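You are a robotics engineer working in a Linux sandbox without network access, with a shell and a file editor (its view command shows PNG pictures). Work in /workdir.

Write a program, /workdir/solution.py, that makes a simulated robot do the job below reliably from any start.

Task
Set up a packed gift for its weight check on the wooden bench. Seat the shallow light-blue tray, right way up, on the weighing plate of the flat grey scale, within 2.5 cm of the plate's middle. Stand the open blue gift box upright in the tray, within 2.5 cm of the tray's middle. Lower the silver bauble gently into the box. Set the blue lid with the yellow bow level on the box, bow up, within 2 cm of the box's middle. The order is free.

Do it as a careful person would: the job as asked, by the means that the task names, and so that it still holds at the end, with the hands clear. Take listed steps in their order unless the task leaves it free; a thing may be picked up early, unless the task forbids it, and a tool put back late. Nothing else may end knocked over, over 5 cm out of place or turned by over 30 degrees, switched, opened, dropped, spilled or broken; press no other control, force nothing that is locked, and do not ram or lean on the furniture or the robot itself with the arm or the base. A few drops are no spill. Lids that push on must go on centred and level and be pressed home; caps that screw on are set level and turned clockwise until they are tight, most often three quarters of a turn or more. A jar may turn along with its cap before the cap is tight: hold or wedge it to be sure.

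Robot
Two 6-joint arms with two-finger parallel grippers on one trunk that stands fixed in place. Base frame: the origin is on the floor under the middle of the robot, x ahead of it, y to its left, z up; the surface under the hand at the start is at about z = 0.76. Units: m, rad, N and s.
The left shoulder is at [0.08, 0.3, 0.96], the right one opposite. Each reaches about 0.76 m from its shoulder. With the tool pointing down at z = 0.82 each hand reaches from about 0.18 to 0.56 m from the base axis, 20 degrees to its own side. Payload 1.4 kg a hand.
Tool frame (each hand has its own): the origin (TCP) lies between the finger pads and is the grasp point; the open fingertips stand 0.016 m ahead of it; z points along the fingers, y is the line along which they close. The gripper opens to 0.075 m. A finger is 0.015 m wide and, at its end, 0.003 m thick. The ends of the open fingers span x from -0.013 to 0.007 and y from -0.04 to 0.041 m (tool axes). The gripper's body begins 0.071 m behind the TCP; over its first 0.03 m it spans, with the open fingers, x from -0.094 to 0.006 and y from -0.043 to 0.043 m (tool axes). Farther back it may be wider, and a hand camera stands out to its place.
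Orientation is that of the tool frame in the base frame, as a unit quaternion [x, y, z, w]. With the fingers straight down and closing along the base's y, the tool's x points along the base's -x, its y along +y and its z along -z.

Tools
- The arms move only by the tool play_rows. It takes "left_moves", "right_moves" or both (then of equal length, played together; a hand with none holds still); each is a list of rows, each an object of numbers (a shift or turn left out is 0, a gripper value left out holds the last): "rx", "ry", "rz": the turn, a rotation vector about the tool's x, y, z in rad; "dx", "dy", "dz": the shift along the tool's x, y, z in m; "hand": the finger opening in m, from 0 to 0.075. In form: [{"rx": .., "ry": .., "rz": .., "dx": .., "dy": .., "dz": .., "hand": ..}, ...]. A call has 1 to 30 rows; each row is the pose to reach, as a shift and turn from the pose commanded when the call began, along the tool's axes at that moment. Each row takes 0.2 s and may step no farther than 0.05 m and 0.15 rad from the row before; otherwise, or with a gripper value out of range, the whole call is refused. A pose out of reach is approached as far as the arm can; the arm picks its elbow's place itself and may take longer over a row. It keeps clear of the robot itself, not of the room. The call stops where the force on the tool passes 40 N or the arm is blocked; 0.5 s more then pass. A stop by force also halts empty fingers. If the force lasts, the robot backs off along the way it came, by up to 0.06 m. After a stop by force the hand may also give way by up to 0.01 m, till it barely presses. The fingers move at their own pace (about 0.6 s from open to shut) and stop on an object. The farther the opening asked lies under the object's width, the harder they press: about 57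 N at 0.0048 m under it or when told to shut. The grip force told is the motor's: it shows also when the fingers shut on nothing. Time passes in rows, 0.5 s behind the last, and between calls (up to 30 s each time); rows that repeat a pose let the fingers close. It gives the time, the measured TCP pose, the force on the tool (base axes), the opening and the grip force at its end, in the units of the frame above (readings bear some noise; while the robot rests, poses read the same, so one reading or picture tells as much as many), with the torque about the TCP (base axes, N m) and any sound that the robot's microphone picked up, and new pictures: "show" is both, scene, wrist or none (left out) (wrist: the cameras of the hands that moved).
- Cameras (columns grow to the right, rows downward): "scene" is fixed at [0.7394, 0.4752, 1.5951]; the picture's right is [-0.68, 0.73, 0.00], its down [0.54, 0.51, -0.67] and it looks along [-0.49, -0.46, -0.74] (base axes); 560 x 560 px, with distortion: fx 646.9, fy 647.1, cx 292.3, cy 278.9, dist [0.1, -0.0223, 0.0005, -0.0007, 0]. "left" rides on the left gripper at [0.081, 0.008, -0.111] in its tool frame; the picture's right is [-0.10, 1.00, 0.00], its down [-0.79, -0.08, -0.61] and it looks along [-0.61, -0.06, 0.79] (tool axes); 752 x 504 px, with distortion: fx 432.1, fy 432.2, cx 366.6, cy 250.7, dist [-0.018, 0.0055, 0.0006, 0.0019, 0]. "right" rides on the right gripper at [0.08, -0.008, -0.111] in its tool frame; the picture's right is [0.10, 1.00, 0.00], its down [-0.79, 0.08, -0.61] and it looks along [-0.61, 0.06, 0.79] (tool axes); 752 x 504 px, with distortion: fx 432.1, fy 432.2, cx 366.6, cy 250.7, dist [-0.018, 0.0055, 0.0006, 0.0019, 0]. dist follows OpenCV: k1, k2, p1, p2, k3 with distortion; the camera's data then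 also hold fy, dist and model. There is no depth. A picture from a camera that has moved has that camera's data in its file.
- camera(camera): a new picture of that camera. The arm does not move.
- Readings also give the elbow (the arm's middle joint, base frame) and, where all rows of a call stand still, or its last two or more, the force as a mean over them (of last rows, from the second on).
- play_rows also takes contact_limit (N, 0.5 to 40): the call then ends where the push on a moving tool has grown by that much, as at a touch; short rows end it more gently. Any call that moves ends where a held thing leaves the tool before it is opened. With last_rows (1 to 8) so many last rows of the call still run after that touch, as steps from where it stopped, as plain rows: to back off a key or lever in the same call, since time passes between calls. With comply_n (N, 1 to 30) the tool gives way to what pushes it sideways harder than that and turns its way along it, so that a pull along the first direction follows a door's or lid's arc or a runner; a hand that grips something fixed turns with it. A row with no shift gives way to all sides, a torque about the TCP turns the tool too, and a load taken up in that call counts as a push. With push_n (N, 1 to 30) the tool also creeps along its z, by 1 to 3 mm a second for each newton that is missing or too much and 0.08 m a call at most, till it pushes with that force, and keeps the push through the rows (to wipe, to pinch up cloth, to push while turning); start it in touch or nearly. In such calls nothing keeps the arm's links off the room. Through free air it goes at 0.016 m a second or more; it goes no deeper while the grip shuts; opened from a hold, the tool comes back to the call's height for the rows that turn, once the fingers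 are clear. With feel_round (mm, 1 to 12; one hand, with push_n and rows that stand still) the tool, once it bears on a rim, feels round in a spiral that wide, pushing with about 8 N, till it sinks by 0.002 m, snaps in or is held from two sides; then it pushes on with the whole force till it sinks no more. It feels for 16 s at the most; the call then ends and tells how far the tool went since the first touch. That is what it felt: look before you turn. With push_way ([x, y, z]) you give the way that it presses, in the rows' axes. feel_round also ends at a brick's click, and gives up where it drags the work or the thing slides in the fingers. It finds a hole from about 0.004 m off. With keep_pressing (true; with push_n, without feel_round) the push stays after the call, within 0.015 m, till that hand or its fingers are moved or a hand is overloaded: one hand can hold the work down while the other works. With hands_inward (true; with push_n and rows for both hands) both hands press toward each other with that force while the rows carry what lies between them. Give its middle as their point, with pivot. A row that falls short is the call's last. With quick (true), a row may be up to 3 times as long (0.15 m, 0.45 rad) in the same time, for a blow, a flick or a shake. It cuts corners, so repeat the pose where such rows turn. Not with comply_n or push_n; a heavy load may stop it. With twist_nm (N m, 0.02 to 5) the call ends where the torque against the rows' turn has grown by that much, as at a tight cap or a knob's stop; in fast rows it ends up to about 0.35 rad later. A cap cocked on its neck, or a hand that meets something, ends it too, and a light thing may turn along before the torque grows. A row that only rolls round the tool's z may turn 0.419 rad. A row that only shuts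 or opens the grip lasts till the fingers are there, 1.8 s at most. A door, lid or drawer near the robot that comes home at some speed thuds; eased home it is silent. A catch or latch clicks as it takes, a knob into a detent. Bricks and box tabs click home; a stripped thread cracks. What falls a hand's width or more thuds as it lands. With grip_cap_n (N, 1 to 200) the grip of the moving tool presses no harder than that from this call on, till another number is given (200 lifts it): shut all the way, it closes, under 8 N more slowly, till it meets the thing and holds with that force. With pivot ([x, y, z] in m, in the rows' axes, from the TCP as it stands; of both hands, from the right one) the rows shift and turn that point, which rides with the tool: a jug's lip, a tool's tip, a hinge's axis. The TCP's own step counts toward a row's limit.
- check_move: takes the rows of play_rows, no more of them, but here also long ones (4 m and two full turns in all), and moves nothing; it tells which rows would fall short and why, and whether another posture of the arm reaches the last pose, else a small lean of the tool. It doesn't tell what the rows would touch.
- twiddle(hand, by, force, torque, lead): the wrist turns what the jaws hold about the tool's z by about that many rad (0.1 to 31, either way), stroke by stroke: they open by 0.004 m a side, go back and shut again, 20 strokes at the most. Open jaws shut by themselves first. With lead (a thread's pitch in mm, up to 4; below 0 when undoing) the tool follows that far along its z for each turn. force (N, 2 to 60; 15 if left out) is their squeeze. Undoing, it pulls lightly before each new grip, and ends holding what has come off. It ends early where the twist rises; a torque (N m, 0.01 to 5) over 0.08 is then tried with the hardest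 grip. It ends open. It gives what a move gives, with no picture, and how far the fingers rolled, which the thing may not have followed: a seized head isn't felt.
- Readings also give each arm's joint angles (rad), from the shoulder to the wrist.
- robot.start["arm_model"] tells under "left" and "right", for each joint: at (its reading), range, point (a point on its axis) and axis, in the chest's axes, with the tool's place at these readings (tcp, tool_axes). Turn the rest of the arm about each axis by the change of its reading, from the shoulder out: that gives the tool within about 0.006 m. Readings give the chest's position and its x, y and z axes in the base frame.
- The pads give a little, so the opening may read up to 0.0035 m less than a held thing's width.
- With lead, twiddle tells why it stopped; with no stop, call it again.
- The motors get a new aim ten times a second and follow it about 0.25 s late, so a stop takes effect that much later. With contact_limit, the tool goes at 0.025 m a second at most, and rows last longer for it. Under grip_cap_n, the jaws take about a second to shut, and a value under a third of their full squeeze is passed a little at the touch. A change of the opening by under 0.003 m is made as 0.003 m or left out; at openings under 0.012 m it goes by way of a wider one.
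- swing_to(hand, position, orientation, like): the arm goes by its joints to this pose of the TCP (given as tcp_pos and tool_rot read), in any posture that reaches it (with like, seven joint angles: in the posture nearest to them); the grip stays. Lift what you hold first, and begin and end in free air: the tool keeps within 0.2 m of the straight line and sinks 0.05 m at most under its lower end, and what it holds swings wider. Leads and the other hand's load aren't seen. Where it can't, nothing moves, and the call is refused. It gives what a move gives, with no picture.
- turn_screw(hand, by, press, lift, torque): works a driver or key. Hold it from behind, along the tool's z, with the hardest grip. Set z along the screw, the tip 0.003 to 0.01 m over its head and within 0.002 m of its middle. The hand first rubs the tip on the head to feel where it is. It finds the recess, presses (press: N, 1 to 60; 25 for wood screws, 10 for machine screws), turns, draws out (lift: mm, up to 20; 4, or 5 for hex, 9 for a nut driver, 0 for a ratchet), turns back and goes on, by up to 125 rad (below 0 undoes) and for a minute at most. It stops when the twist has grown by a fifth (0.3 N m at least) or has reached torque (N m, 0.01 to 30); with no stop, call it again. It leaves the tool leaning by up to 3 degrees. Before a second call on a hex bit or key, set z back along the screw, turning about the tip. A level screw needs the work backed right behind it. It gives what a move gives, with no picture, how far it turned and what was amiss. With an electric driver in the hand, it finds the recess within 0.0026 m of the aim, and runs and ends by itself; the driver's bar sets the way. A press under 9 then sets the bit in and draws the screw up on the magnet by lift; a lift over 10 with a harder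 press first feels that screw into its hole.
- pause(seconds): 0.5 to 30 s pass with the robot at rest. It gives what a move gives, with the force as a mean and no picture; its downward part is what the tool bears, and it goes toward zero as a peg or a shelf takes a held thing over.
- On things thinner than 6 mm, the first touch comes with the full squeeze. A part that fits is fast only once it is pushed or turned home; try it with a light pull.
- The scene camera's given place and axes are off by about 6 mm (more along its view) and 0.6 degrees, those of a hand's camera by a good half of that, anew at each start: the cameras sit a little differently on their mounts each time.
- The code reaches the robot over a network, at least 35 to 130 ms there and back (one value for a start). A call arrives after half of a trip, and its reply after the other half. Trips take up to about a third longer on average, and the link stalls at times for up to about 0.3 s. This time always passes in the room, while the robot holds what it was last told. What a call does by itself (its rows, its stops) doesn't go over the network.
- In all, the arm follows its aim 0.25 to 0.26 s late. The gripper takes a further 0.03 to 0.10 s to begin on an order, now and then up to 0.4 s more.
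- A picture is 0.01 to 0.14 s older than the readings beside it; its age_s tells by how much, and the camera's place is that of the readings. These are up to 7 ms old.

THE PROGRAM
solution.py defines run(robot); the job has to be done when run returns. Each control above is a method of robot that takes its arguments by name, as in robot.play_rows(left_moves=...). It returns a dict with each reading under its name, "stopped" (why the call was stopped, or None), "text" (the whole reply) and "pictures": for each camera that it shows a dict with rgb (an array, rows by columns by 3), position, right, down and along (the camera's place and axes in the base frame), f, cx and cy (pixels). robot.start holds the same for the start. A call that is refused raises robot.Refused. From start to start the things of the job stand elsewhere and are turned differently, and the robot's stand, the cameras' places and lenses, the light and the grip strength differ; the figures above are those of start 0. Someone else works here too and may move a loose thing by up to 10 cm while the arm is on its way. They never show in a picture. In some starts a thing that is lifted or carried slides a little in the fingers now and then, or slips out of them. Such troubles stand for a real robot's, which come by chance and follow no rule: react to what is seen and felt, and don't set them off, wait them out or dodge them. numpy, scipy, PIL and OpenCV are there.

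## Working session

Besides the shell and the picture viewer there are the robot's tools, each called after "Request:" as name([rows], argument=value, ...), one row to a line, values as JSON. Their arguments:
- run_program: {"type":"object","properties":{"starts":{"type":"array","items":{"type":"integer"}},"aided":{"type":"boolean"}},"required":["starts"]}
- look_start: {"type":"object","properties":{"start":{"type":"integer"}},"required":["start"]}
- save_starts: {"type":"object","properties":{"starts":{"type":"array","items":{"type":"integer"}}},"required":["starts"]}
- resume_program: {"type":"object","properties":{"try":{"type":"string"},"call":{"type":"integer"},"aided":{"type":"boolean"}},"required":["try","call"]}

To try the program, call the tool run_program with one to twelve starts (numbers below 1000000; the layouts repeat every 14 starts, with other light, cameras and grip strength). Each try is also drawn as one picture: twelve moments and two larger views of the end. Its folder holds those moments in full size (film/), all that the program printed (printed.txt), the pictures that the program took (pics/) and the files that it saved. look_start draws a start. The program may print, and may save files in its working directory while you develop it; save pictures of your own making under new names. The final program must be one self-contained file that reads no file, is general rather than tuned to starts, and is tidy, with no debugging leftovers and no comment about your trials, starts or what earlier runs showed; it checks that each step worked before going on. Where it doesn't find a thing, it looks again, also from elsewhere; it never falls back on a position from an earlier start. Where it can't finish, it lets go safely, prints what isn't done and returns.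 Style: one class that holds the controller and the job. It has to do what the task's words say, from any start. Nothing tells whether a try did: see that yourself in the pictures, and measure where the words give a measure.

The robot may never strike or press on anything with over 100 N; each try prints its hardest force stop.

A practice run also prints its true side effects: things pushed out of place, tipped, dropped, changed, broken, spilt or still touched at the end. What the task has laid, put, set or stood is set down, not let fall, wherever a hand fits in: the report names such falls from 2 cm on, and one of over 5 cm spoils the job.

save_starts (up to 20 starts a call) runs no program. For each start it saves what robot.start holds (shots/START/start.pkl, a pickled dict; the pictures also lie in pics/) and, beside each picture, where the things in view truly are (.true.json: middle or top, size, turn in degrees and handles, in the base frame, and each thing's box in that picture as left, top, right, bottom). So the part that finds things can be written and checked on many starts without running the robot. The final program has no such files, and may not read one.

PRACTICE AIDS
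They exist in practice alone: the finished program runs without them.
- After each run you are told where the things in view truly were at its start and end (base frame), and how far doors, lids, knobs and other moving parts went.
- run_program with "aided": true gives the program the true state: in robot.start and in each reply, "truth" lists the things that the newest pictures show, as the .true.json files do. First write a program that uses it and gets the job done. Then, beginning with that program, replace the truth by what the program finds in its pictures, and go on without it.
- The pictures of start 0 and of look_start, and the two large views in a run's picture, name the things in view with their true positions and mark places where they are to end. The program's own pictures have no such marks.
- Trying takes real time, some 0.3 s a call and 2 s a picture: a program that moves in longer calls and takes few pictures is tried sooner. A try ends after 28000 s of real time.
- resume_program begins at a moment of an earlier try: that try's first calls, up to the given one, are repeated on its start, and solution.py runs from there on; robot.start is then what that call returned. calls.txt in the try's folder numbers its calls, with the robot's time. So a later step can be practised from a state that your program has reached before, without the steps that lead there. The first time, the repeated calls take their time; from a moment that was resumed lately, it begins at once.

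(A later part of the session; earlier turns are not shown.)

View /workdir/tmp/scenes0.png

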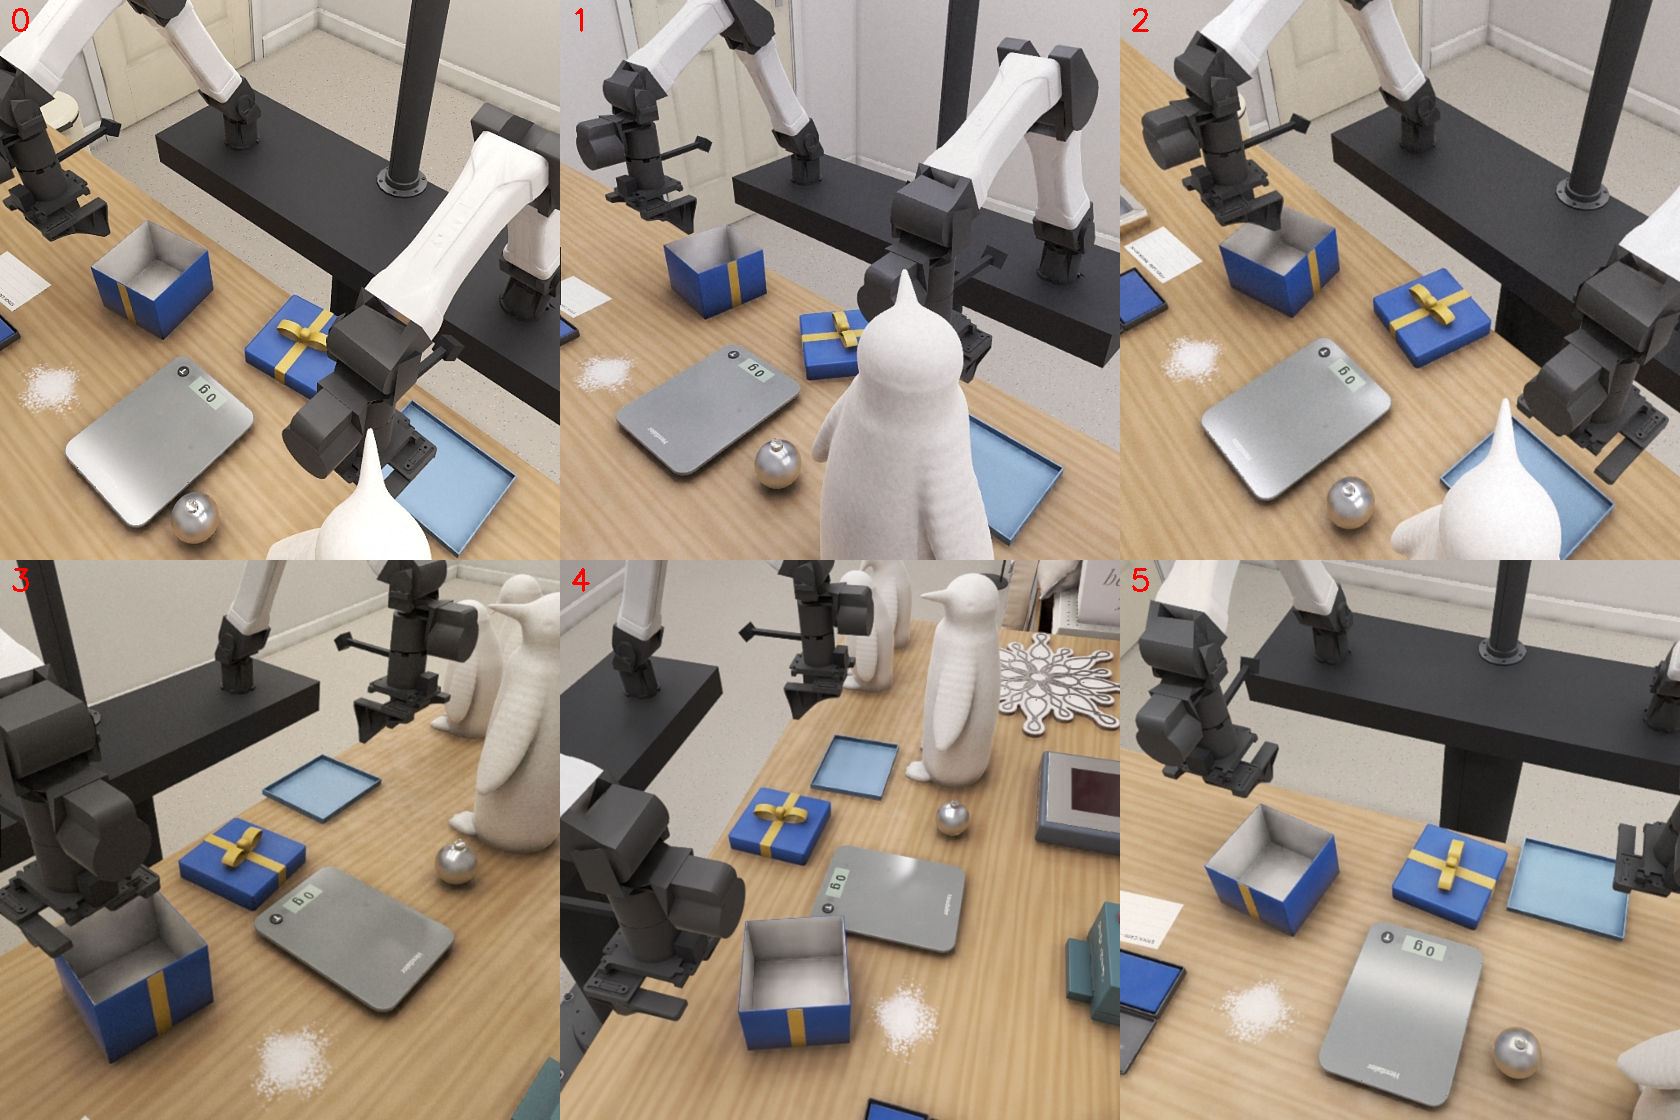

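View /workdir/tmp/scenes6.png

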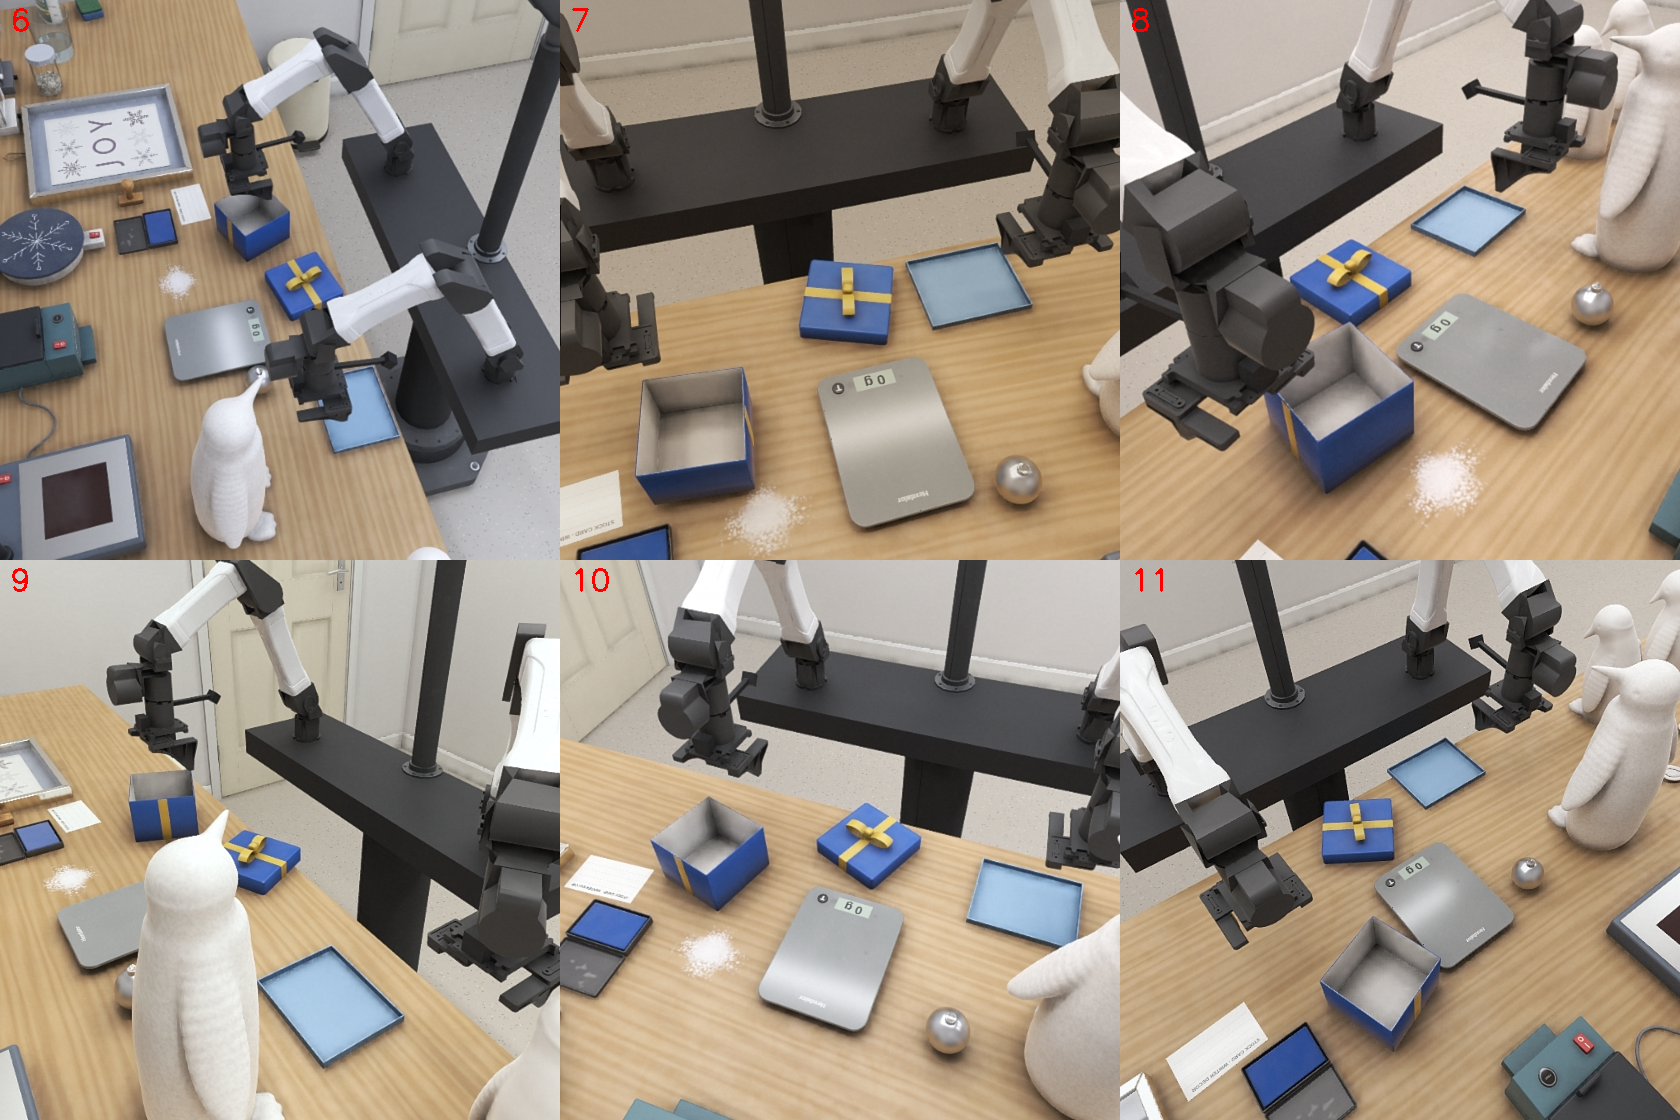

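View /workdir/tmp/scenes12.png

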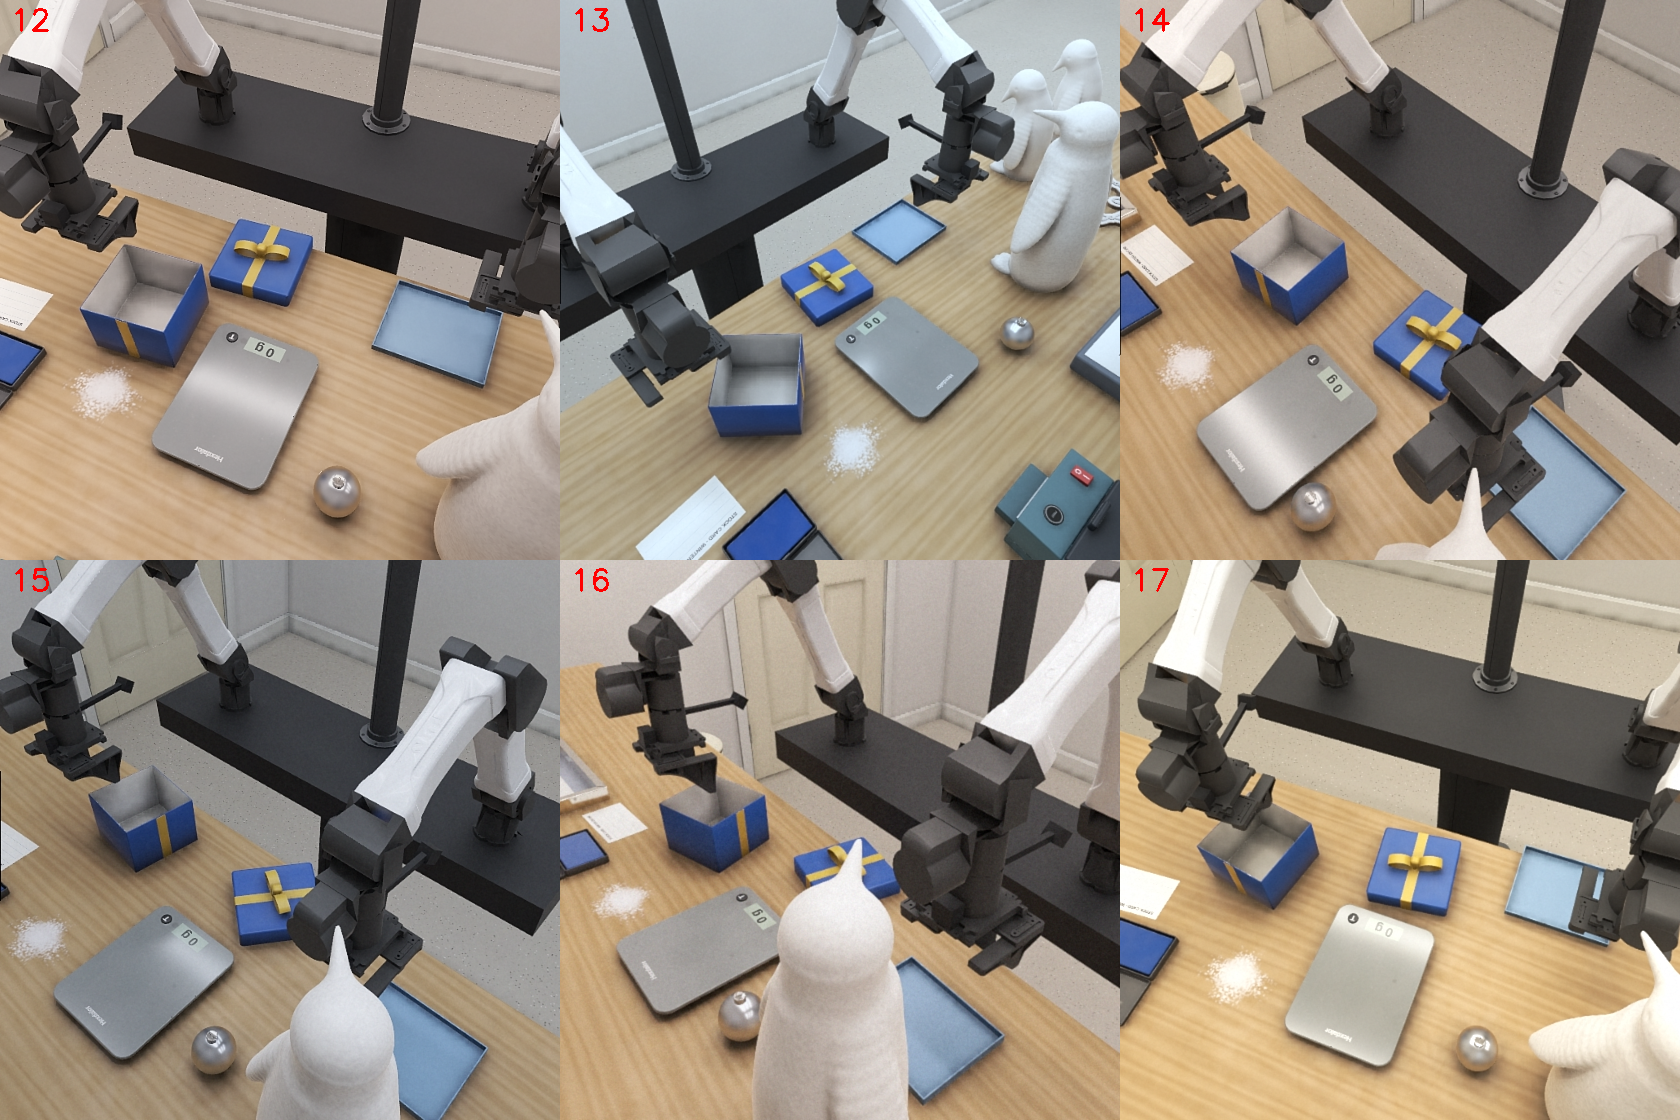

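```bash
cd /workdir; cat > tmp/tr.py <<'E'
import json,sys,pickle
for i in range(20):
    seen={}
    for c in ['scene','left','right']:
        for t in json.load(open(f'shots/{i}/pics/000_{c}.true.json'))['things']:
            seen.setdefault((t['name'],'top' in t),t)
    s=pickle.load(open(f'shots/{i}/start.pkl','rb'))
    p=s['pictures']['scene']
    print('---',i,s['left_tcp_pos'],s['right_tcp_pos'],s['chest position'],p['position'],p['along'],p['f'])
    for (n,top),t in sorted(seen.items()):
        if top and n!='parcel scale pan': continue
        print('  ',n,t.get('centre',t.get('top')),t.get('size'),t.get('yaw'), t.get('foot_top_z') if n=='gift box' else '')
E
python3 tmp/tr.py
```

```text
--- 0 [0.3976, 0.2999, 0.8854] [0.398, -0.3, 0.8846] [0.0, -0.0001, 0.9601] [0.7394 0.4752 1.5951] [-0.4874 -0.4558 -0.7448] 646.9
   box lid [0.291, 0.076, 0.786] [0.139, 0.139, 0.052] -81.0 
   gift box [0.377, -0.181, 0.808] [0.131, 0.131, 0.097] -80.0 [0.76, 0.857]
   ink pad [0.65, -0.33, 0.768] [0.11, 0.144, 0.016] -90.0 
   parcel scale [0.54, 0.03, 0.769] [0.17, 0.22, 0.018] -90.0 
   parcel scale pan [0.558, 0.03, 0.778] [0.146, 0.14] -90.0 
   parcel scale tare button [0.454, -0.025, 0.779] None None 
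   round bauble [0.589, 0.16, 0.797] [0.06, 0.06, 0.075] 177.0 
   stock card [0.525, -0.4, 0.76] [0.127, 0.076, 0.001] -87.0 
   tall glitter penguin [0.582, 0.401, 0.942] [0.242, 0.149, 0.364] -98.0 
   weighing tray [0.324, 0.339, 0.766] [0.17, 0.14, 0.012] -90.0 
--- 1 [0.3989, 0.3, 0.8849] [0.397, -0.3025, 0.8846] [0.0, -0.0, 0.9598] [0.9461 0.6194 1.413 ] [-0.6282 -0.5567 -0.5436] 614.3
   box lid [0.358, 0.083, 0.786] [0.139, 0.139, 0.052] -130.0 
   gift box [0.388, -0.212, 0.808] [0.131, 0.131, 0.097] -9.0 [0.76, 0.857]
   ink pad [0.7, -0.33, 0.768] [0.11, 0.144, 0.016] -90.0 
   parcel scale [0.59, 0.03, 0.769] [0.17, 0.22, 0.018] -90.0 
   parcel scale pan [0.608, 0.03, 0.778] [0.146, 0.14] -90.0 
   parcel scale tare button [0.504, -0.025, 0.779] None None 
   round bauble [0.612, 0.198, 0.797] [0.06, 0.06, 0.075] -94.0 
   stock card [0.575, -0.4, 0.76] [0.127, 0.076, 0.001] -87.0 
   tall glitter penguin [0.632, 0.401, 0.942] [0.242, 0.149, 0.364] -98.0 
   weighing tray [0.428, 0.383, 0.766] [0.17, 0.14, 0.012] -90.0 
--- 2 [0.3067, 0.298, 0.8841] [0.3966, -0.2996, 0.8843] [0.0, -0.0001, 0.96] [0.7615 0.4549 1.5557] [-0.4685 -0.5161 -0.717 ] 646.1
   box lid [0.282, -0.024, 0.786] [0.139, 0.139, 0.052] 79.0 
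   gift box [0.4, -0.258, 0.808] [0.131, 0.131, 0.097] 16.0 [0.76, 0.857]
   ink pad [0.65, -0.38, 0.768] [0.11, 0.144, 0.016] -90.0 
   parcel scale [0.54, -0.02, 0.769] [0.17, 0.22, 0.018] -90.0 
   parcel scale pan [0.558, -0.02, 0.778] [0.146, 0.14] -90.0 
   parcel scale tare button [0.454, -0.075, 0.779] None None 
   round bauble [0.571, 0.139, 0.797] [0.06, 0.06, 0.075] -27.0 
   stock card [0.525, -0.45, 0.76] [0.127, 0.076, 0.001] -87.0 
   tall glitter penguin [0.582, 0.351, 0.942] [0.242, 0.149, 0.364] -98.0 
   weighing tray [0.391, 0.268, 0.766] [0.17, 0.14, 0.012] -90.0 
--- 3 [0.3963, 0.2976, 0.885] [0.399, -0.2998, 0.8843] [-0.0, 0.0, 0.9598] [ 0.9153 -0.5187  1.3621] [-0.5236  0.6055 -0.5993] 614.1
   box lid [0.38, -0.012, 0.786] [0.139, 0.139, 0.052] -82.0 
   gift box [0.453, -0.264, 0.808] [0.131, 0.131, 0.097] 80.0 [0.76, 0.857]
   ink pad [0.7, -0.38, 0.768] [0.11, 0.144, 0.016] -90.0 
   parcel scale [0.59, -0.02, 0.769] [0.17, 0.22, 0.018] -90.0 
   parcel scale pan [0.608, -0.02, 0.778] [0.146, 0.14] -90.0 
   parcel scale tare button [0.504, -0.075, 0.779] None None 
   round bauble [0.63, 0.174, 0.797] [0.06, 0.06, 0.075] 3.0 
   rubber stamp [0.72, -0.495, 0.799] [0.062, 0.032, 0.078] 0.0 
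   small glitter penguin [0.391, 0.63, 0.886] [0.15, 0.131, 0.252] -90.0 
   stock card [0.575, -0.45, 0.76] [0.127, 0.076, 0.001] -87.0 
   tall glitter penguin [0.632, 0.351, 0.942] [0.242, 0.149, 0.364] -98.0 
   weighing tray [0.329, 0.24, 0.766] [0.17, 0.14, 0.012] -90.0 
--- 4 [0.3939, 0.3026, 0.8908] [0.3974, -0.3024, 0.8843] [0.0001, -0.0, 0.9599] [ 0.7226 -0.5955  1.4724] [-0.1794  0.6821 -0.7089] 566.8
   box lid [0.421, 0.087, 0.786] [0.139, 0.139, 0.052] -3.0 
   gift box [0.556, -0.221, 0.808] [0.131, 0.131, 0.097] 19.0 [0.76, 0.857]
   ink pad [0.75, -0.38, 0.768] [0.11, 0.144, 0.016] -90.0 
   parcel scale [0.64, -0.02, 0.769] [0.17, 0.22, 0.018] -90.0 
   parcel scale pan [0.658, -0.02, 0.778] [0.146, 0.14] -90.0 
   parcel scale tare button [0.554, -0.075, 0.779] None None 
   round bauble [0.711, 0.164, 0.797] [0.06, 0.06, 0.075] 55.0 
   small glitter penguin [0.441, 0.63, 0.886] [0.15, 0.131, 0.252] -90.0 
   stock card [0.625, -0.45, 0.76] [0.127, 0.076, 0.001] -87.0 
   tall glitter penguin [0.682, 0.351, 0.942] [0.242, 0.149, 0.364] -98.0 
   weighing tray [0.504, 0.295, 0.766] [0.17, 0.14, 0.012] -90.0 
--- 5 [0.3975, 0.3009, 0.8856] [0.3975, -0.3031, 0.8846] [-0.0001, -0.0002, 0.96] [0.9506 0.1333 1.5606] [-0.5892 -0.1838 -0.7868] 609.7
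   box lid [0.418, 0.032, 0.786] [0.139, 0.139, 0.052] 173.0 
   gift box [0.511, -0.213, 0.808] [0.131, 0.131, 0.097] 80.0 [0.76, 0.857]
   ink pad [0.75, -0.33, 0.768] [0.11, 0.144, 0.016] -90.0 
   parcel scale [0.64, 0.03, 0.769] [0.17, 0.22, 0.018] -90.0 
   parcel scale pan [0.658, 0.03, 0.778] [0.146, 0.14] -90.0 
   parcel scale tare button [0.554, -0.025, 0.779] None None 
   round bauble [0.661, 0.183, 0.797] [0.06, 0.06, 0.075] 105.0 
   stock card [0.625, -0.4, 0.76] [0.127, 0.076, 0.001] -87.0 
   tall glitter penguin [0.682, 0.401, 0.942] [0.242, 0.149, 0.364] -98.0 
   weighing tray [0.377, 0.213, 0.766] [0.17, 0.14, 0.012] -90.0 
--- 6 [0.3975, 0.2983, 0.8864] [0.3997, -0.3029, 0.8853] [0.0, 0.0001, 0.96] [0.6768 0.9608 2.2058] [-0.1542 -0.5887 -0.7935] 763.3
   box lid [0.367, -0.065, 0.786] [0.139, 0.139, 0.052] -168.0 
   gift box [0.443, -0.262, 0.808] [0.131, 0.131, 0.097] -68.0 [0.76, 0.857]
   ink pad [0.7, -0.33, 0.768] [0.11, 0.144, 0.016] -90.0 
   parcel scale [0.59, 0.03, 0.769] [0.17, 0.22, 0.018] -90.0 
   parcel scale pan [0.608, 0.03, 0.778] [0.146, 0.14] -90.0 
   parcel scale tare button [0.504, -0.025, 0.779] None None 
   round bauble [0.527, 0.162, 0.797] [0.06, 0.06, 0.075] -180.0 
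   rubber stamp [0.72, -0.445, 0.799] [0.062, 0.032, 0.078] 0.0 
   small glitter penguin [0.391, 0.68, 0.886] [0.15, 0.131, 0.252] -90.0 
   stock card [0.575, -0.4, 0.76] [0.127, 0.076, 0.001] -87.0 
   tall glitter penguin [0.632, 0.401, 0.942] [0.242, 0.149, 0.364] -98.0 
   turntable switch [0.819, -0.33, 0.788] None None 
   weighing tray [0.348, 0.265, 0.766] [0.17, 0.14, 0.012] -90.0 
--- 7 [0.3942, 0.3004, 0.8908] [0.3991, -0.3031, 0.885] [0.0002, -0.0001, 0.96] [ 0.9404 -0.1261  1.5974] [-0.5902  0.1627 -0.7907] 628.6
   box lid [0.351, 0.03, 0.786] [0.139, 0.139, 0.052] -21.0 
   gift box [0.537, -0.223, 0.808] [0.131, 0.131, 0.097] -7.0 [0.76, 0.857]
   ink pad [0.7, -0.33, 0.768] [0.11, 0.144, 0.016] -90.0 
   parcel scale [0.59, 0.03, 0.769] [0.17, 0.22, 0.018] -90.0 
   parcel scale pan [0.608, 0.03, 0.778] [0.146, 0.14] -90.0 
   parcel scale tare button [0.504, -0.025, 0.779] None None 
   round bauble [0.696, 0.167, 0.797] [0.06, 0.06, 0.075] 9.0 
   stock card [0.575, -0.4, 0.76] [0.127, 0.076, 0.001] -87.0 
   tall glitter penguin [0.632, 0.401, 0.942] [0.242, 0.149, 0.364] -98.0 
   weighing tray [0.363, 0.233, 0.766] [0.17, 0.14, 0.012] -90.0 
--- 8 [0.3964, 0.302, 0.8856] [0.3975, -0.301, 0.8845] [0.0, -0.0, 0.96] [ 0.8368 -0.4981  1.3972] [-0.4825  0.6092 -0.6294] 612.9
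   box lid [0.279, 0.029, 0.786] [0.139, 0.139, 0.052] -93.0 
   gift box [0.455, -0.18, 0.808] [0.131, 0.131, 0.097] 168.0 [0.76, 0.857]
   ink pad [0.65, -0.33, 0.768] [0.11, 0.144, 0.016] -90.0 
   parcel scale [0.54, 0.03, 0.769] [0.17, 0.22, 0.018] -90.0 
   parcel scale pan [0.558, 0.03, 0.778] [0.146, 0.14] -90.0 
   parcel scale tare button [0.454, -0.025, 0.779] None None 
   round bauble [0.611, 0.193, 0.797] [0.06, 0.06, 0.075] 55.0 
   small glitter penguin [0.341, 0.68, 0.886] [0.15, 0.131, 0.252] -90.0 
   stock card [0.525, -0.4, 0.76] [0.127, 0.076, 0.001] -87.0 
   tall glitter penguin [0.582, 0.401, 0.942] [0.242, 0.149, 0.364] -98.0 
   weighing tray [0.32, 0.302, 0.766] [0.17, 0.14, 0.012] -90.0 
--- 9 [0.324, 0.5404, 0.8873] [0.3944, -0.2999, 0.8847] [-0.0002, -0.0, 0.9601] [0.8341 0.8119 1.4069] [-0.467  -0.7098 -0.5273] 573.7
   box lid [0.389, -0.004, 0.786] [0.139, 0.139, 0.052] 26.0 
   gift box [0.466, -0.253, 0.808] [0.131, 0.131, 0.097] 158.0 [0.76, 0.857]
   ink pad [0.75, -0.33, 0.768] [0.11, 0.144, 0.016] -90.0 
   parcel scale [0.64, 0.03, 0.769] [0.17, 0.22, 0.018] -90.0 
   parcel scale pan [0.658, 0.03, 0.778] [0.146, 0.14] -90.0 
   parcel scale tare button [0.554, -0.025, 0.779] None None 
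   round bauble [0.7, 0.204, 0.797] [0.06, 0.06, 0.075] 162.0 
   rubber stamp [0.77, -0.445, 0.799] [0.062, 0.032, 0.078] 0.0 
   small glitter penguin [0.441, 0.68, 0.886] [0.15, 0.131, 0.252] -90.0 
   stock card [0.625, -0.4, 0.76] [0.127, 0.076, 0.001] -87.0 
   tall glitter penguin [0.682, 0.401, 0.942] [0.242, 0.149, 0.364] -98.0 
   top left bench drawer [0.57, 0.73, 0.647] None None 
   weighing tray [0.472, 0.357, 0.766] [0.17, 0.14, 0.012] -90.0 
--- 10 [0.3994, 0.3012, 0.8846] [0.3943, -0.2994, 0.8846] [-0.0, -0.0, 0.9599] [1.0666 0.1724 1.5383] [-0.6483 -0.2294 -0.7261] 556.3
   box lid [0.406, -0.044, 0.786] [0.139, 0.139, 0.052] 67.0 
   gift box [0.546, -0.282, 0.808] [0.131, 0.131, 0.097] -106.0 [0.76, 0.857]
   ink pad [0.75, -0.38, 0.768] [0.11, 0.144, 0.016] -90.0 
   parcel scale [0.64, -0.02, 0.769] [0.17, 0.22, 0.018] -90.0 
   parcel scale pan [0.658, -0.02, 0.778] [0.146, 0.14] -90.0 
   parcel scale tare button [0.554, -0.075, 0.779] None None 
   round bauble [0.709, 0.174, 0.797] [0.06, 0.06, 0.075] 94.0 
   stock card [0.625, -0.45, 0.76] [0.127, 0.076, 0.001] -87.0 
   tall glitter penguin [0.682, 0.351, 0.942] [0.242, 0.149, 0.364] -98.0 
   weighing tray [0.436, 0.245, 0.766] [0.17, 0.14, 0.012] -90.0 
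--- 11 [0.3082, 0.2989, 0.8851] [0.3994, -0.3, 0.8848] [-0.0003, 0.0002, 0.9602] [ 0.897  -0.3543  1.6   ] [-0.4796  0.3688 -0.7963] 516.6
   box lid [0.31, -0.051, 0.786] [0.139, 0.139, 0.052] 146.0 
   gift box [0.612, -0.202, 0.808] [0.131, 0.131, 0.097] -71.0 [0.76, 0.857]
   ink pad [0.65, -0.38, 0.768] [0.11, 0.144, 0.016] -90.0 
   parcel scale [0.54, -0.02, 0.769] [0.17, 0.22, 0.018] -90.0 
   parcel scale pan [0.558, -0.02, 0.778] [0.146, 0.14] -90.0 
   parcel scale tare button [0.454, -0.075, 0.779] None None 
   round bauble [0.598, 0.136, 0.797] [0.06, 0.06, 0.075] -92.0 
   rubber stamp [0.67, -0.495, 0.799] [0.062, 0.032, 0.078] 0.0 
   small glitter penguin [0.341, 0.63, 0.886] [0.15, 0.131, 0.252] -90.0 
   stock card [0.525, -0.45, 0.76] [0.127, 0.076, 0.001] -87.0 
   tall glitter penguin [0.582, 0.351, 0.942] [0.242, 0.149, 0.364] -98.0 
   weighing tray [0.272, 0.182, 0.766] [0.17, 0.14, 0.012] -90.0 
--- 12 [0.303, 0.2991, 0.8909] [0.3985, -0.3032, 0.8851] [0.0001, 0.0001, 0.96] [0.8694 0.2139 1.5481] [-0.5714 -0.2513 -0.7812] 591.6
   box lid [0.293, -0.1, 0.786] [0.139, 0.139, 0.052] -85.0 
   gift box [0.468, -0.207, 0.808] [0.131, 0.131, 0.097] 95.0 [0.76, 0.857]
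   ink pad [0.65, -0.38, 0.768] [0.11, 0.144, 0.016] -90.0 
   parcel scale [0.54, -0.02, 0.769] [0.17, 0.22, 0.018] -90.0 
   parcel scale pan [0.558, -0.02, 0.778] [0.146, 0.14] -90.0 
   parcel scale tare button [0.454, -0.075, 0.779] None None 
   round bauble [0.612, 0.155, 0.797] [0.06, 0.06, 0.075] -23.0 
   stock card [0.525, -0.45, 0.76] [0.127, 0.076, 0.001] -87.0 
   tall glitter penguin [0.582, 0.351, 0.942] [0.242, 0.149, 0.364] -98.0 
   weighing tray [0.308, 0.21, 0.766] [0.17, 0.14, 0.012] -90.0 
--- 13 [0.3974, 0.3016, 0.8853] [0.3968, -0.3028, 0.8846] [0.0002, -0.0, 0.9599] [ 0.8902 -0.3999  1.5146] [-0.4977  0.4682 -0.7301] 492.4
   box lid [0.371, 0.034, 0.786] [0.139, 0.139, 0.052] -7.0 
   gift box [0.484, -0.208, 0.808] [0.131, 0.131, 0.097] 138.0 [0.76, 0.857]
   ink pad [0.7, -0.33, 0.768] [0.11, 0.144, 0.016] -90.0 
   parcel scale [0.59, 0.03, 0.769] [0.17, 0.22, 0.018] -90.0 
   parcel scale pan [0.608, 0.03, 0.778] [0.146, 0.14] -90.0 
   parcel scale tare button [0.504, -0.025, 0.779] None None 
   round bauble [0.709, 0.199, 0.797] [0.06, 0.06, 0.075] -41.0 
   small glitter penguin [0.391, 0.68, 0.886] [0.15, 0.131, 0.252] -90.0 
   stock card [0.575, -0.4, 0.76] [0.127, 0.076, 0.001] -87.0 
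   tall glitter penguin [0.632, 0.401, 0.942] [0.242, 0.149, 0.364] -98.0 
   weighing tray [0.351, 0.275, 0.766] [0.17, 0.14, 0.012] -90.0 
--- 14 [0.3979, 0.3, 0.8858] [0.3978, -0.3024, 0.8847] [0.0, 0.0001, 0.9598] [0.6721 0.4548 1.6437] [-0.413  -0.4513 -0.791 ] 631.9
   box lid [0.291, 0.076, 0.786] [0.139, 0.139, 0.052] -81.0 
   gift box [0.377, -0.181, 0.808] [0.131, 0.131, 0.097] -80.0 [0.76, 0.857]
   ink pad [0.65, -0.33, 0.768] [0.11, 0.144, 0.016] -90.0 
   parcel scale [0.54, 0.03, 0.769] [0.17, 0.22, 0.018] -90.0 
   parcel scale pan [0.558, 0.03, 0.778] [0.146, 0.14] -90.0 
   parcel scale tare button [0.454, -0.025, 0.779] None None 
   round bauble [0.589, 0.16, 0.797] [0.06, 0.06, 0.075] 177.0 
   stock card [0.525, -0.4, 0.76] [0.127, 0.076, 0.001] -87.0 
   tall glitter penguin [0.582, 0.401, 0.942] [0.242, 0.149, 0.364] -98.0 
   weighing tray [0.324, 0.339, 0.766] [0.17, 0.14, 0.012] -90.0 
--- 15 [0.3988, 0.2997, 0.8847] [0.3971, -0.3004, 0.8846] [-0.0001, -0.0001, 0.9601] [0.8521 0.5374 1.575 ] [-0.5452 -0.4718 -0.693 ] 627.6
   box lid [0.358, 0.083, 0.786] [0.139, 0.139, 0.052] -130.0 
   gift box [0.388, -0.212, 0.808] [0.131, 0.131, 0.097] -9.0 [0.76, 0.857]
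   ink pad [0.7, -0.33, 0.768] [0.11, 0.144, 0.016] -90.0 
   parcel scale [0.59, 0.03, 0.769] [0.17, 0.22, 0.018] -90.0 
   parcel scale pan [0.608, 0.03, 0.778] [0.146, 0.14] -90.0 
   parcel scale tare button [0.504, -0.025, 0.779] None None 
   round bauble [0.612, 0.198, 0.797] [0.06, 0.06, 0.075] -94.0 
   stock card [0.575, -0.4, 0.76] [0.127, 0.076, 0.001] -87.0 
   tall glitter penguin [0.632, 0.401, 0.942] [0.242, 0.149, 0.364] -98.0 
   weighing tray [0.428, 0.383, 0.766] [0.17, 0.14, 0.012] -90.0 
--- 16 [0.3068, 0.2992, 0.8846] [0.3962, -0.2977, 0.8847] [-0.0001, 0.0, 0.9602] [0.7633 0.6111 1.3991] [-0.5072 -0.6468 -0.5695] 592.8
   box lid [0.282, -0.024, 0.786] [0.139, 0.139, 0.052] 79.0 
   gift box [0.4, -0.258, 0.808] [0.131, 0.131, 0.097] 16.0 [0.76, 0.857]
   ink pad [0.65, -0.38, 0.768] [0.11, 0.144, 0.016] -90.0 
   parcel scale [0.54, -0.02, 0.769] [0.17, 0.22, 0.018] -90.0 
   parcel scale pan [0.558, -0.02, 0.778] [0.146, 0.14] -90.0 
   parcel scale tare button [0.454, -0.075, 0.779] None None 
   round bauble [0.571, 0.139, 0.797] [0.06, 0.06, 0.075] -27.0 
   stock card [0.525, -0.45, 0.76] [0.127, 0.076, 0.001] -87.0 
   tall glitter penguin [0.582, 0.351, 0.942] [0.242, 0.149, 0.364] -98.0 
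   weighing tray [0.391, 0.268, 0.766] [0.17, 0.14, 0.012] -90.0 
--- 17 [0.3965, 0.3005, 0.8863] [0.399, -0.3018, 0.8851] [0.0, -0.0001, 0.9601] [0.8517 0.1603 1.6326] [-0.5168 -0.1942 -0.8338] 564.6
   box lid [0.38, -0.012, 0.786] [0.139, 0.139, 0.052] -82.0 
   gift box [0.453, -0.264, 0.808] [0.131, 0.131, 0.097] 80.0 [0.76, 0.857]
   ink pad [0.7, -0.38, 0.768] [0.11, 0.144, 0.016] -90.0 
   parcel scale [0.59, -0.02, 0.769] [0.17, 0.22, 0.018] -90.0 
   parcel scale pan [0.608, -0.02, 0.778] [0.146, 0.14] -90.0 
   parcel scale tare button [0.504, -0.075, 0.779] None None 
   round bauble [0.63, 0.174, 0.797] [0.06, 0.06, 0.075] 3.0 
   stock card [0.575, -0.45, 0.76] [0.127, 0.076, 0.001] -87.0 
   tall glitter penguin [0.632, 0.351, 0.942] [0.242, 0.149, 0.364] -98.0 
   weighing tray [0.329, 0.24, 0.766] [0.17, 0.14, 0.012] -90.0 
--- 18 [0.3939, 0.301, 0.8907] [0.3978, -0.301, 0.8841] [0.0, -0.0001, 0.9601] [ 0.9869 -0.1101  1.6327] [-0.5527  0.1352 -0.8223] 625.0
   box lid [0.421, 0.087, 0.786] [0.139, 0.139, 0.052] -3.0 
   gift box [0.556, -0.221, 0.808] [0.131, 0.131, 0.097] 19.0 [0.76, 0.857]
   ink pad [0.75, -0.38, 0.768] [0.11, 0.144, 0.016] -90.0 
   parcel scale [0.64, -0.02, 0.769] [0.17, 0.22, 0.018] -90.0 
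   parcel scale pan [0.658, -0.02, 0.778] [0.146, 0.14] -90.0 
   parcel scale tare button [0.554, -0.075, 0.779] None None 
   round bauble [0.711, 0.164, 0.797] [0.06, 0.06, 0.075] 55.0 
   rubber stamp [0.77, -0.495, 0.799] [0.062, 0.032, 0.078] 0.0 
   stock card [0.625, -0.45, 0.76] [0.127, 0.076, 0.001] -87.0 
   tall glitter penguin [0.682, 0.351, 0.942] [0.242, 0.149, 0.364] -98.0 
   weighing tray [0.504, 0.295, 0.766] [0.17, 0.14, 0.012] -90.0 
--- 19 [0.3974, 0.3005, 0.8849] [0.3975, -0.2997, 0.8843] [0.0002, -0.0001, 0.96] [ 0.8777 -0.513   1.3982] [-0.4184  0.6326 -0.6517] 602.7
   box lid [0.418, 0.032, 0.786] [0.139, 0.139, 0.052] 173.0 
   gift box [0.511, -0.213, 0.808] [0.131, 0.131, 0.097] 80.0 [0.76, 0.857]
   ink pad [0.75, -0.33, 0.768] [0.11, 0.144, 0.016] -90.0 
   parcel scale [0.64, 0.03, 0.769] [0.17, 0.22, 0.018] -90.0 
   parcel scale pan [0.658, 0.03, 0.778] [0.146, 0.14] -90.0 
   parcel scale tare button [0.554, -0.025, 0.779] None None 
   round bauble [0.661, 0.183, 0.797] [0.06, 0.06, 0.075] 105.0 
   small glitter penguin [0.441, 0.68, 0.886] [0.15, 0.131, 0.252] -90.0 
   stock card [0.625, -0.4, 0.76] [0.127, 0.076, 0.001] -87.0 
   tall glitter penguin [0.682, 0.401, 0.942] [0.242, 0.149, 0.364] -98.0 
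   weighing tray [0.377, 0.213, 0.766] [0.17, 0.14, 0.012] -90.0 
```

```bash
cd /workdir; cat > tmp/kin.py <<'E'
import numpy as np, pickle
from scipy.spatial.transform import Rotation as Ro
from scipy.optimize import least_squares
s=pickle.load(open('/workdir/shots/0/start.pkl','rb'))
class Arm:
    def __init__(s,m,chest):
        s.at=np.array(m['at']);s.rg=np.array(m['range']);s.p=np.array(m['point'])+chest;s.a=np.array(m['axis'])
        s.tcp=np.array(m['tcp'])+chest;s.R=np.array(m['tool_axes']).T
        s.idx=[0,1,3,4,5,6]
    def fk(s,q):
        R=np.eye(3);t=np.zeros(3)
        for i in s.idx:
            r=Ro.from_rotvec(s.a[i]/np.linalg.norm(s.a[i])*(q[i]-s.at[i])).as_matrix()
            t=t+R@(s.p[i]-r@s.p[i]);R=R@r
        return R@s.tcp+t,R@s.R
    def ik(s,p,R,q0=None):
        q=s.at.copy() if q0 is None else q0.copy()
        def f(x):
            q[s.idx]=x;a,b=s.fk(q)
            return np.r_[a-p,0.2*Ro.from_matrix(b@R.T).as_rotvec()]
        r=least_squares(f,q[s.idx],bounds=(s.rg[s.idx,0],s.rg[s.idx,1]))
        q[s.idx]=r.x
        return q,np.linalg.norm(r.fun)
def tool(az,tilt,roll=0):
    return Ro.from_euler('z',az).as_matrix()@Ro.from_euler('y',-tilt).as_matrix()@np.diag([-1.,1,-1])@Ro.from_euler('z',roll).as_matrix()
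L=Arm(s['arm_model']['left'],np.array(s['chest position']));Rr=Arm(s['arm_model']['right'],np.array(s['chest position']))
if __name__=='__main__':
    for z in (0.77,0.82,0.87,0.92,1.0,1.1):
        out=[]
        for tilt in (-30,-15,0,10,20,30,40,50,60):
            ok=[r for r in np.arange(0.1,0.8,0.01) if L.ik(np.array([0.06+r,0.3,z]),tool(0,np.radians(tilt)))[1]<1e-3]
            out.append('%d:%.2f-%.2f'%(tilt,min(ok),max(ok)) if ok else '%d:-'%tilt)
        print(z,' '.join(out))
E
python3 tmp/kin.py
python3 -c "
import pickle, numpy as np, cv2
def crop(i,x,y,w=140,c='scene'):
    im=pickle.load(open(f'shots/{i}/start.pkl','rb'))['pictures'][c]['rgb'][:,:,::-1]
    return cv2.resize(im[y:y+w,x:x+w],(420,420),interpolation=cv2.INTER_CUBIC)
a=[crop(7,220,230),crop(12,190,195),crop(4,150,195),crop(3,170,230)]
b=[crop(7,420,440,80),crop(3,330,0,200),crop(8,320,0,200),crop(4,0,280,200)]
cv2.imwrite('tmp/a.png',np.vstack([np.hstack(a),np.hstack(b)]))
"
```

```text
0.77 -30:0.10-0.35 -15:0.10-0.42 0:0.10-0.49 10:0.10-0.53 20:0.13-0.57 30:0.18-0.61 40:0.23-0.65 50:0.26-0.69 60:0.30-0.72
0.82 -30:0.10-0.33 -15:0.10-0.41 0:0.10-0.48 10:0.10-0.52 20:0.10-0.56 30:0.10-0.61 40:0.19-0.65 50:0.25-0.69 60:0.29-0.72
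0.87 -30:0.10-0.30 -15:0.10-0.38 0:0.10-0.46 10:0.10-0.51 20:0.10-0.55 30:0.10-0.60 40:0.11-0.64 50:0.10-0.68 60:0.26-0.71
0.92 -30:0.10-0.24 -15:0.10-0.34 0:0.10-0.44 10:0.10-0.49 20:0.10-0.53 30:0.10-0.58 40:0.10-0.62 50:0.10-0.67 60:0.17-0.71
1.0 -30:- -15:- 0:0.10-0.35 10:0.10-0.43 20:0.10-0.49 30:0.10-0.54 40:0.10-0.59 50:0.10-0.64 60:0.11-0.68
1.1 -30:- -15:- 0:- 10:- 20:0.19-0.37 30:0.12-0.46 40:0.10-0.52 50:0.10-0.57 60:0.10-0.62
```

View /workdir/tmp/a.png

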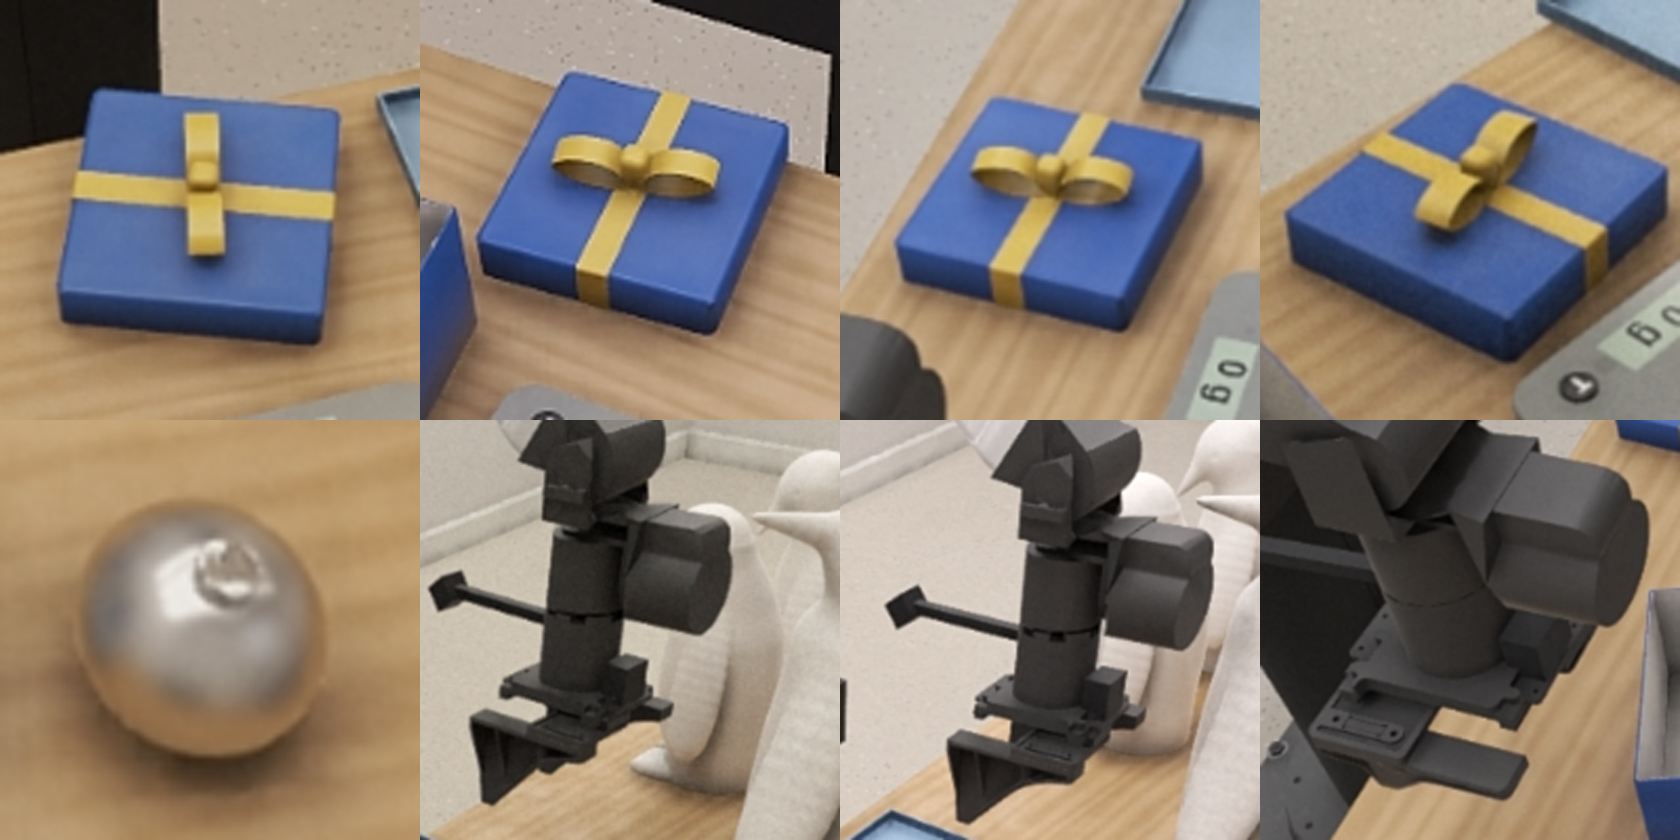

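```bash
cd /workdir; cat > devlib.py <<'E'
import numpy as np, pickle
from scipy.spatial.transform import Rotation as Ro
np.set_printoptions(precision=4,suppress=True,linewidth=200)
def tool(az,tilt,roll=0):
    az,tilt,roll=np.radians([az,tilt,roll])
    return Ro.from_euler('z',az).as_matrix()@Ro.from_euler('y',-tilt).as_matrix()@np.diag([-1.,1,-1])@Ro.from_euler('z',roll).as_matrix()
class Dev:
    def __init__(s,robot):
        s.r=robot;s.last=dict(robot.start);s.log=[('start',robot.start)]
        s.cmd={h:s.pose(h) for h in ('left','right')}
    def pose(s,h):
        return np.array(s.last[h+'_tcp_pos']),Ro.from_quat(s.last[h+'_tool_rot']).as_matrix()
    def call(s,name,tag='',**k):
        o=getattr(s.r,name)(**k);s.last.update(o);s.log.append((tag,o));return o
    def go(s,h,p,R=None,hand=None,step=0.03,hold=1,tag='',**k):
        p0,R0=s.cmd[h];p=np.array(p,float)
        if R is None:R=R0
        d=R0.T@(p-p0);w=Ro.from_matrix(R0.T@R).as_rotvec()
        n=int(max(1,np.ceil(np.linalg.norm(d)/step),np.ceil(np.linalg.norm(w)/0.12)))
        rows=[]
        for i in list(range(1,n+1))+[n]*hold:
            r=dict(zip(('dx','dy','dz','rx','ry','rz'),map(float,np.r_[d,w]*i/n)))
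            if hand is not None:r['hand']=hand
            rows.append(r)
        o=s.call('play_rows',tag,**{h+'_moves':rows},**k)
        s.cmd[h]=(p,R)
        pm,Rm=s.pose(h)
        print(tag,h,'t',o['time_s'],'cmd',p,'err mm',(pm-p)*1000,'deg',np.degrees(Ro.from_matrix(Rm@R.T).as_rotvec()).round(2),'F',o[h+'_force'],'gap',o[h+'_finger_gap'],o[h+'_grip_force'],o['stopped'])
        if o['stopped']: s.cmd[h]=(pm,Rm)
        return o
    def save(s):
        pickle.dump(s.log,open('log.pkl','wb'))
E
cat > explore1.py <<'E'
def run(robot):
    import os
    print(os.getcwd(),os.listdir('.'))
    d=Dev(robot)
    print([m for m in dir(robot) if not m.startswith('_')])
    o=d.go('left',d.cmd['left'][0],tag='zero');print(o['text'])
    d.go('right',d.cmd['right'][0],tag='zero')
    d.go('right',[0.40,-0.3,0.98],tag='up',show='both')
    o=d.go('left',[0.30,0.25,0.98],tag='up',show='both');print(o['text'])
    print({k:(v if k not in('pictures','text') else '') for k,v in o.items()})
    d.go('left',[0.30,0.23,0.92],tool(0,-10),tag='tray',show='wrist')
    d.go('left',[0.30,0.08,0.93],tool(-30,0),tag='lid',show='wrist')
    d.go('left',[0.45,0.10,0.93],tool(-20,0),tag='scale',show='wrist')
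    d.go('left',[0.55,0.10,0.93],tool(-20,30),tag='scale2',show='wrist')
    d.go('left',[0.65,0.17,0.90],tool(-10,45),tag='bauble',show='both')
    d.go('left',[0.35,0.25,0.98],tool(0,10),tag='back',show='wrist')
    d.go('right',[0.44,-0.23,0.94],tool(0,0),tag='box',show='wrist')
    d.go('right',[0.30,-0.05,0.94],tool(45,0),tag='lid',show='wrist')
    d.go('right',[0.30,-0.0,0.87],tool(45,0),tag='lid',show='wrist')
    d.go('right',[0.28,-0.05,0.87],tool(50,40),tag='lid',show='wrist')
    d.go('right',[0.28,-0.05,0.87],tool(50,40),hand=0.0,hold=4,tag='shut',show='both')
    d.save()
E
cat devlib.py explore1.py > solution.py
```

```text
(no output)
```

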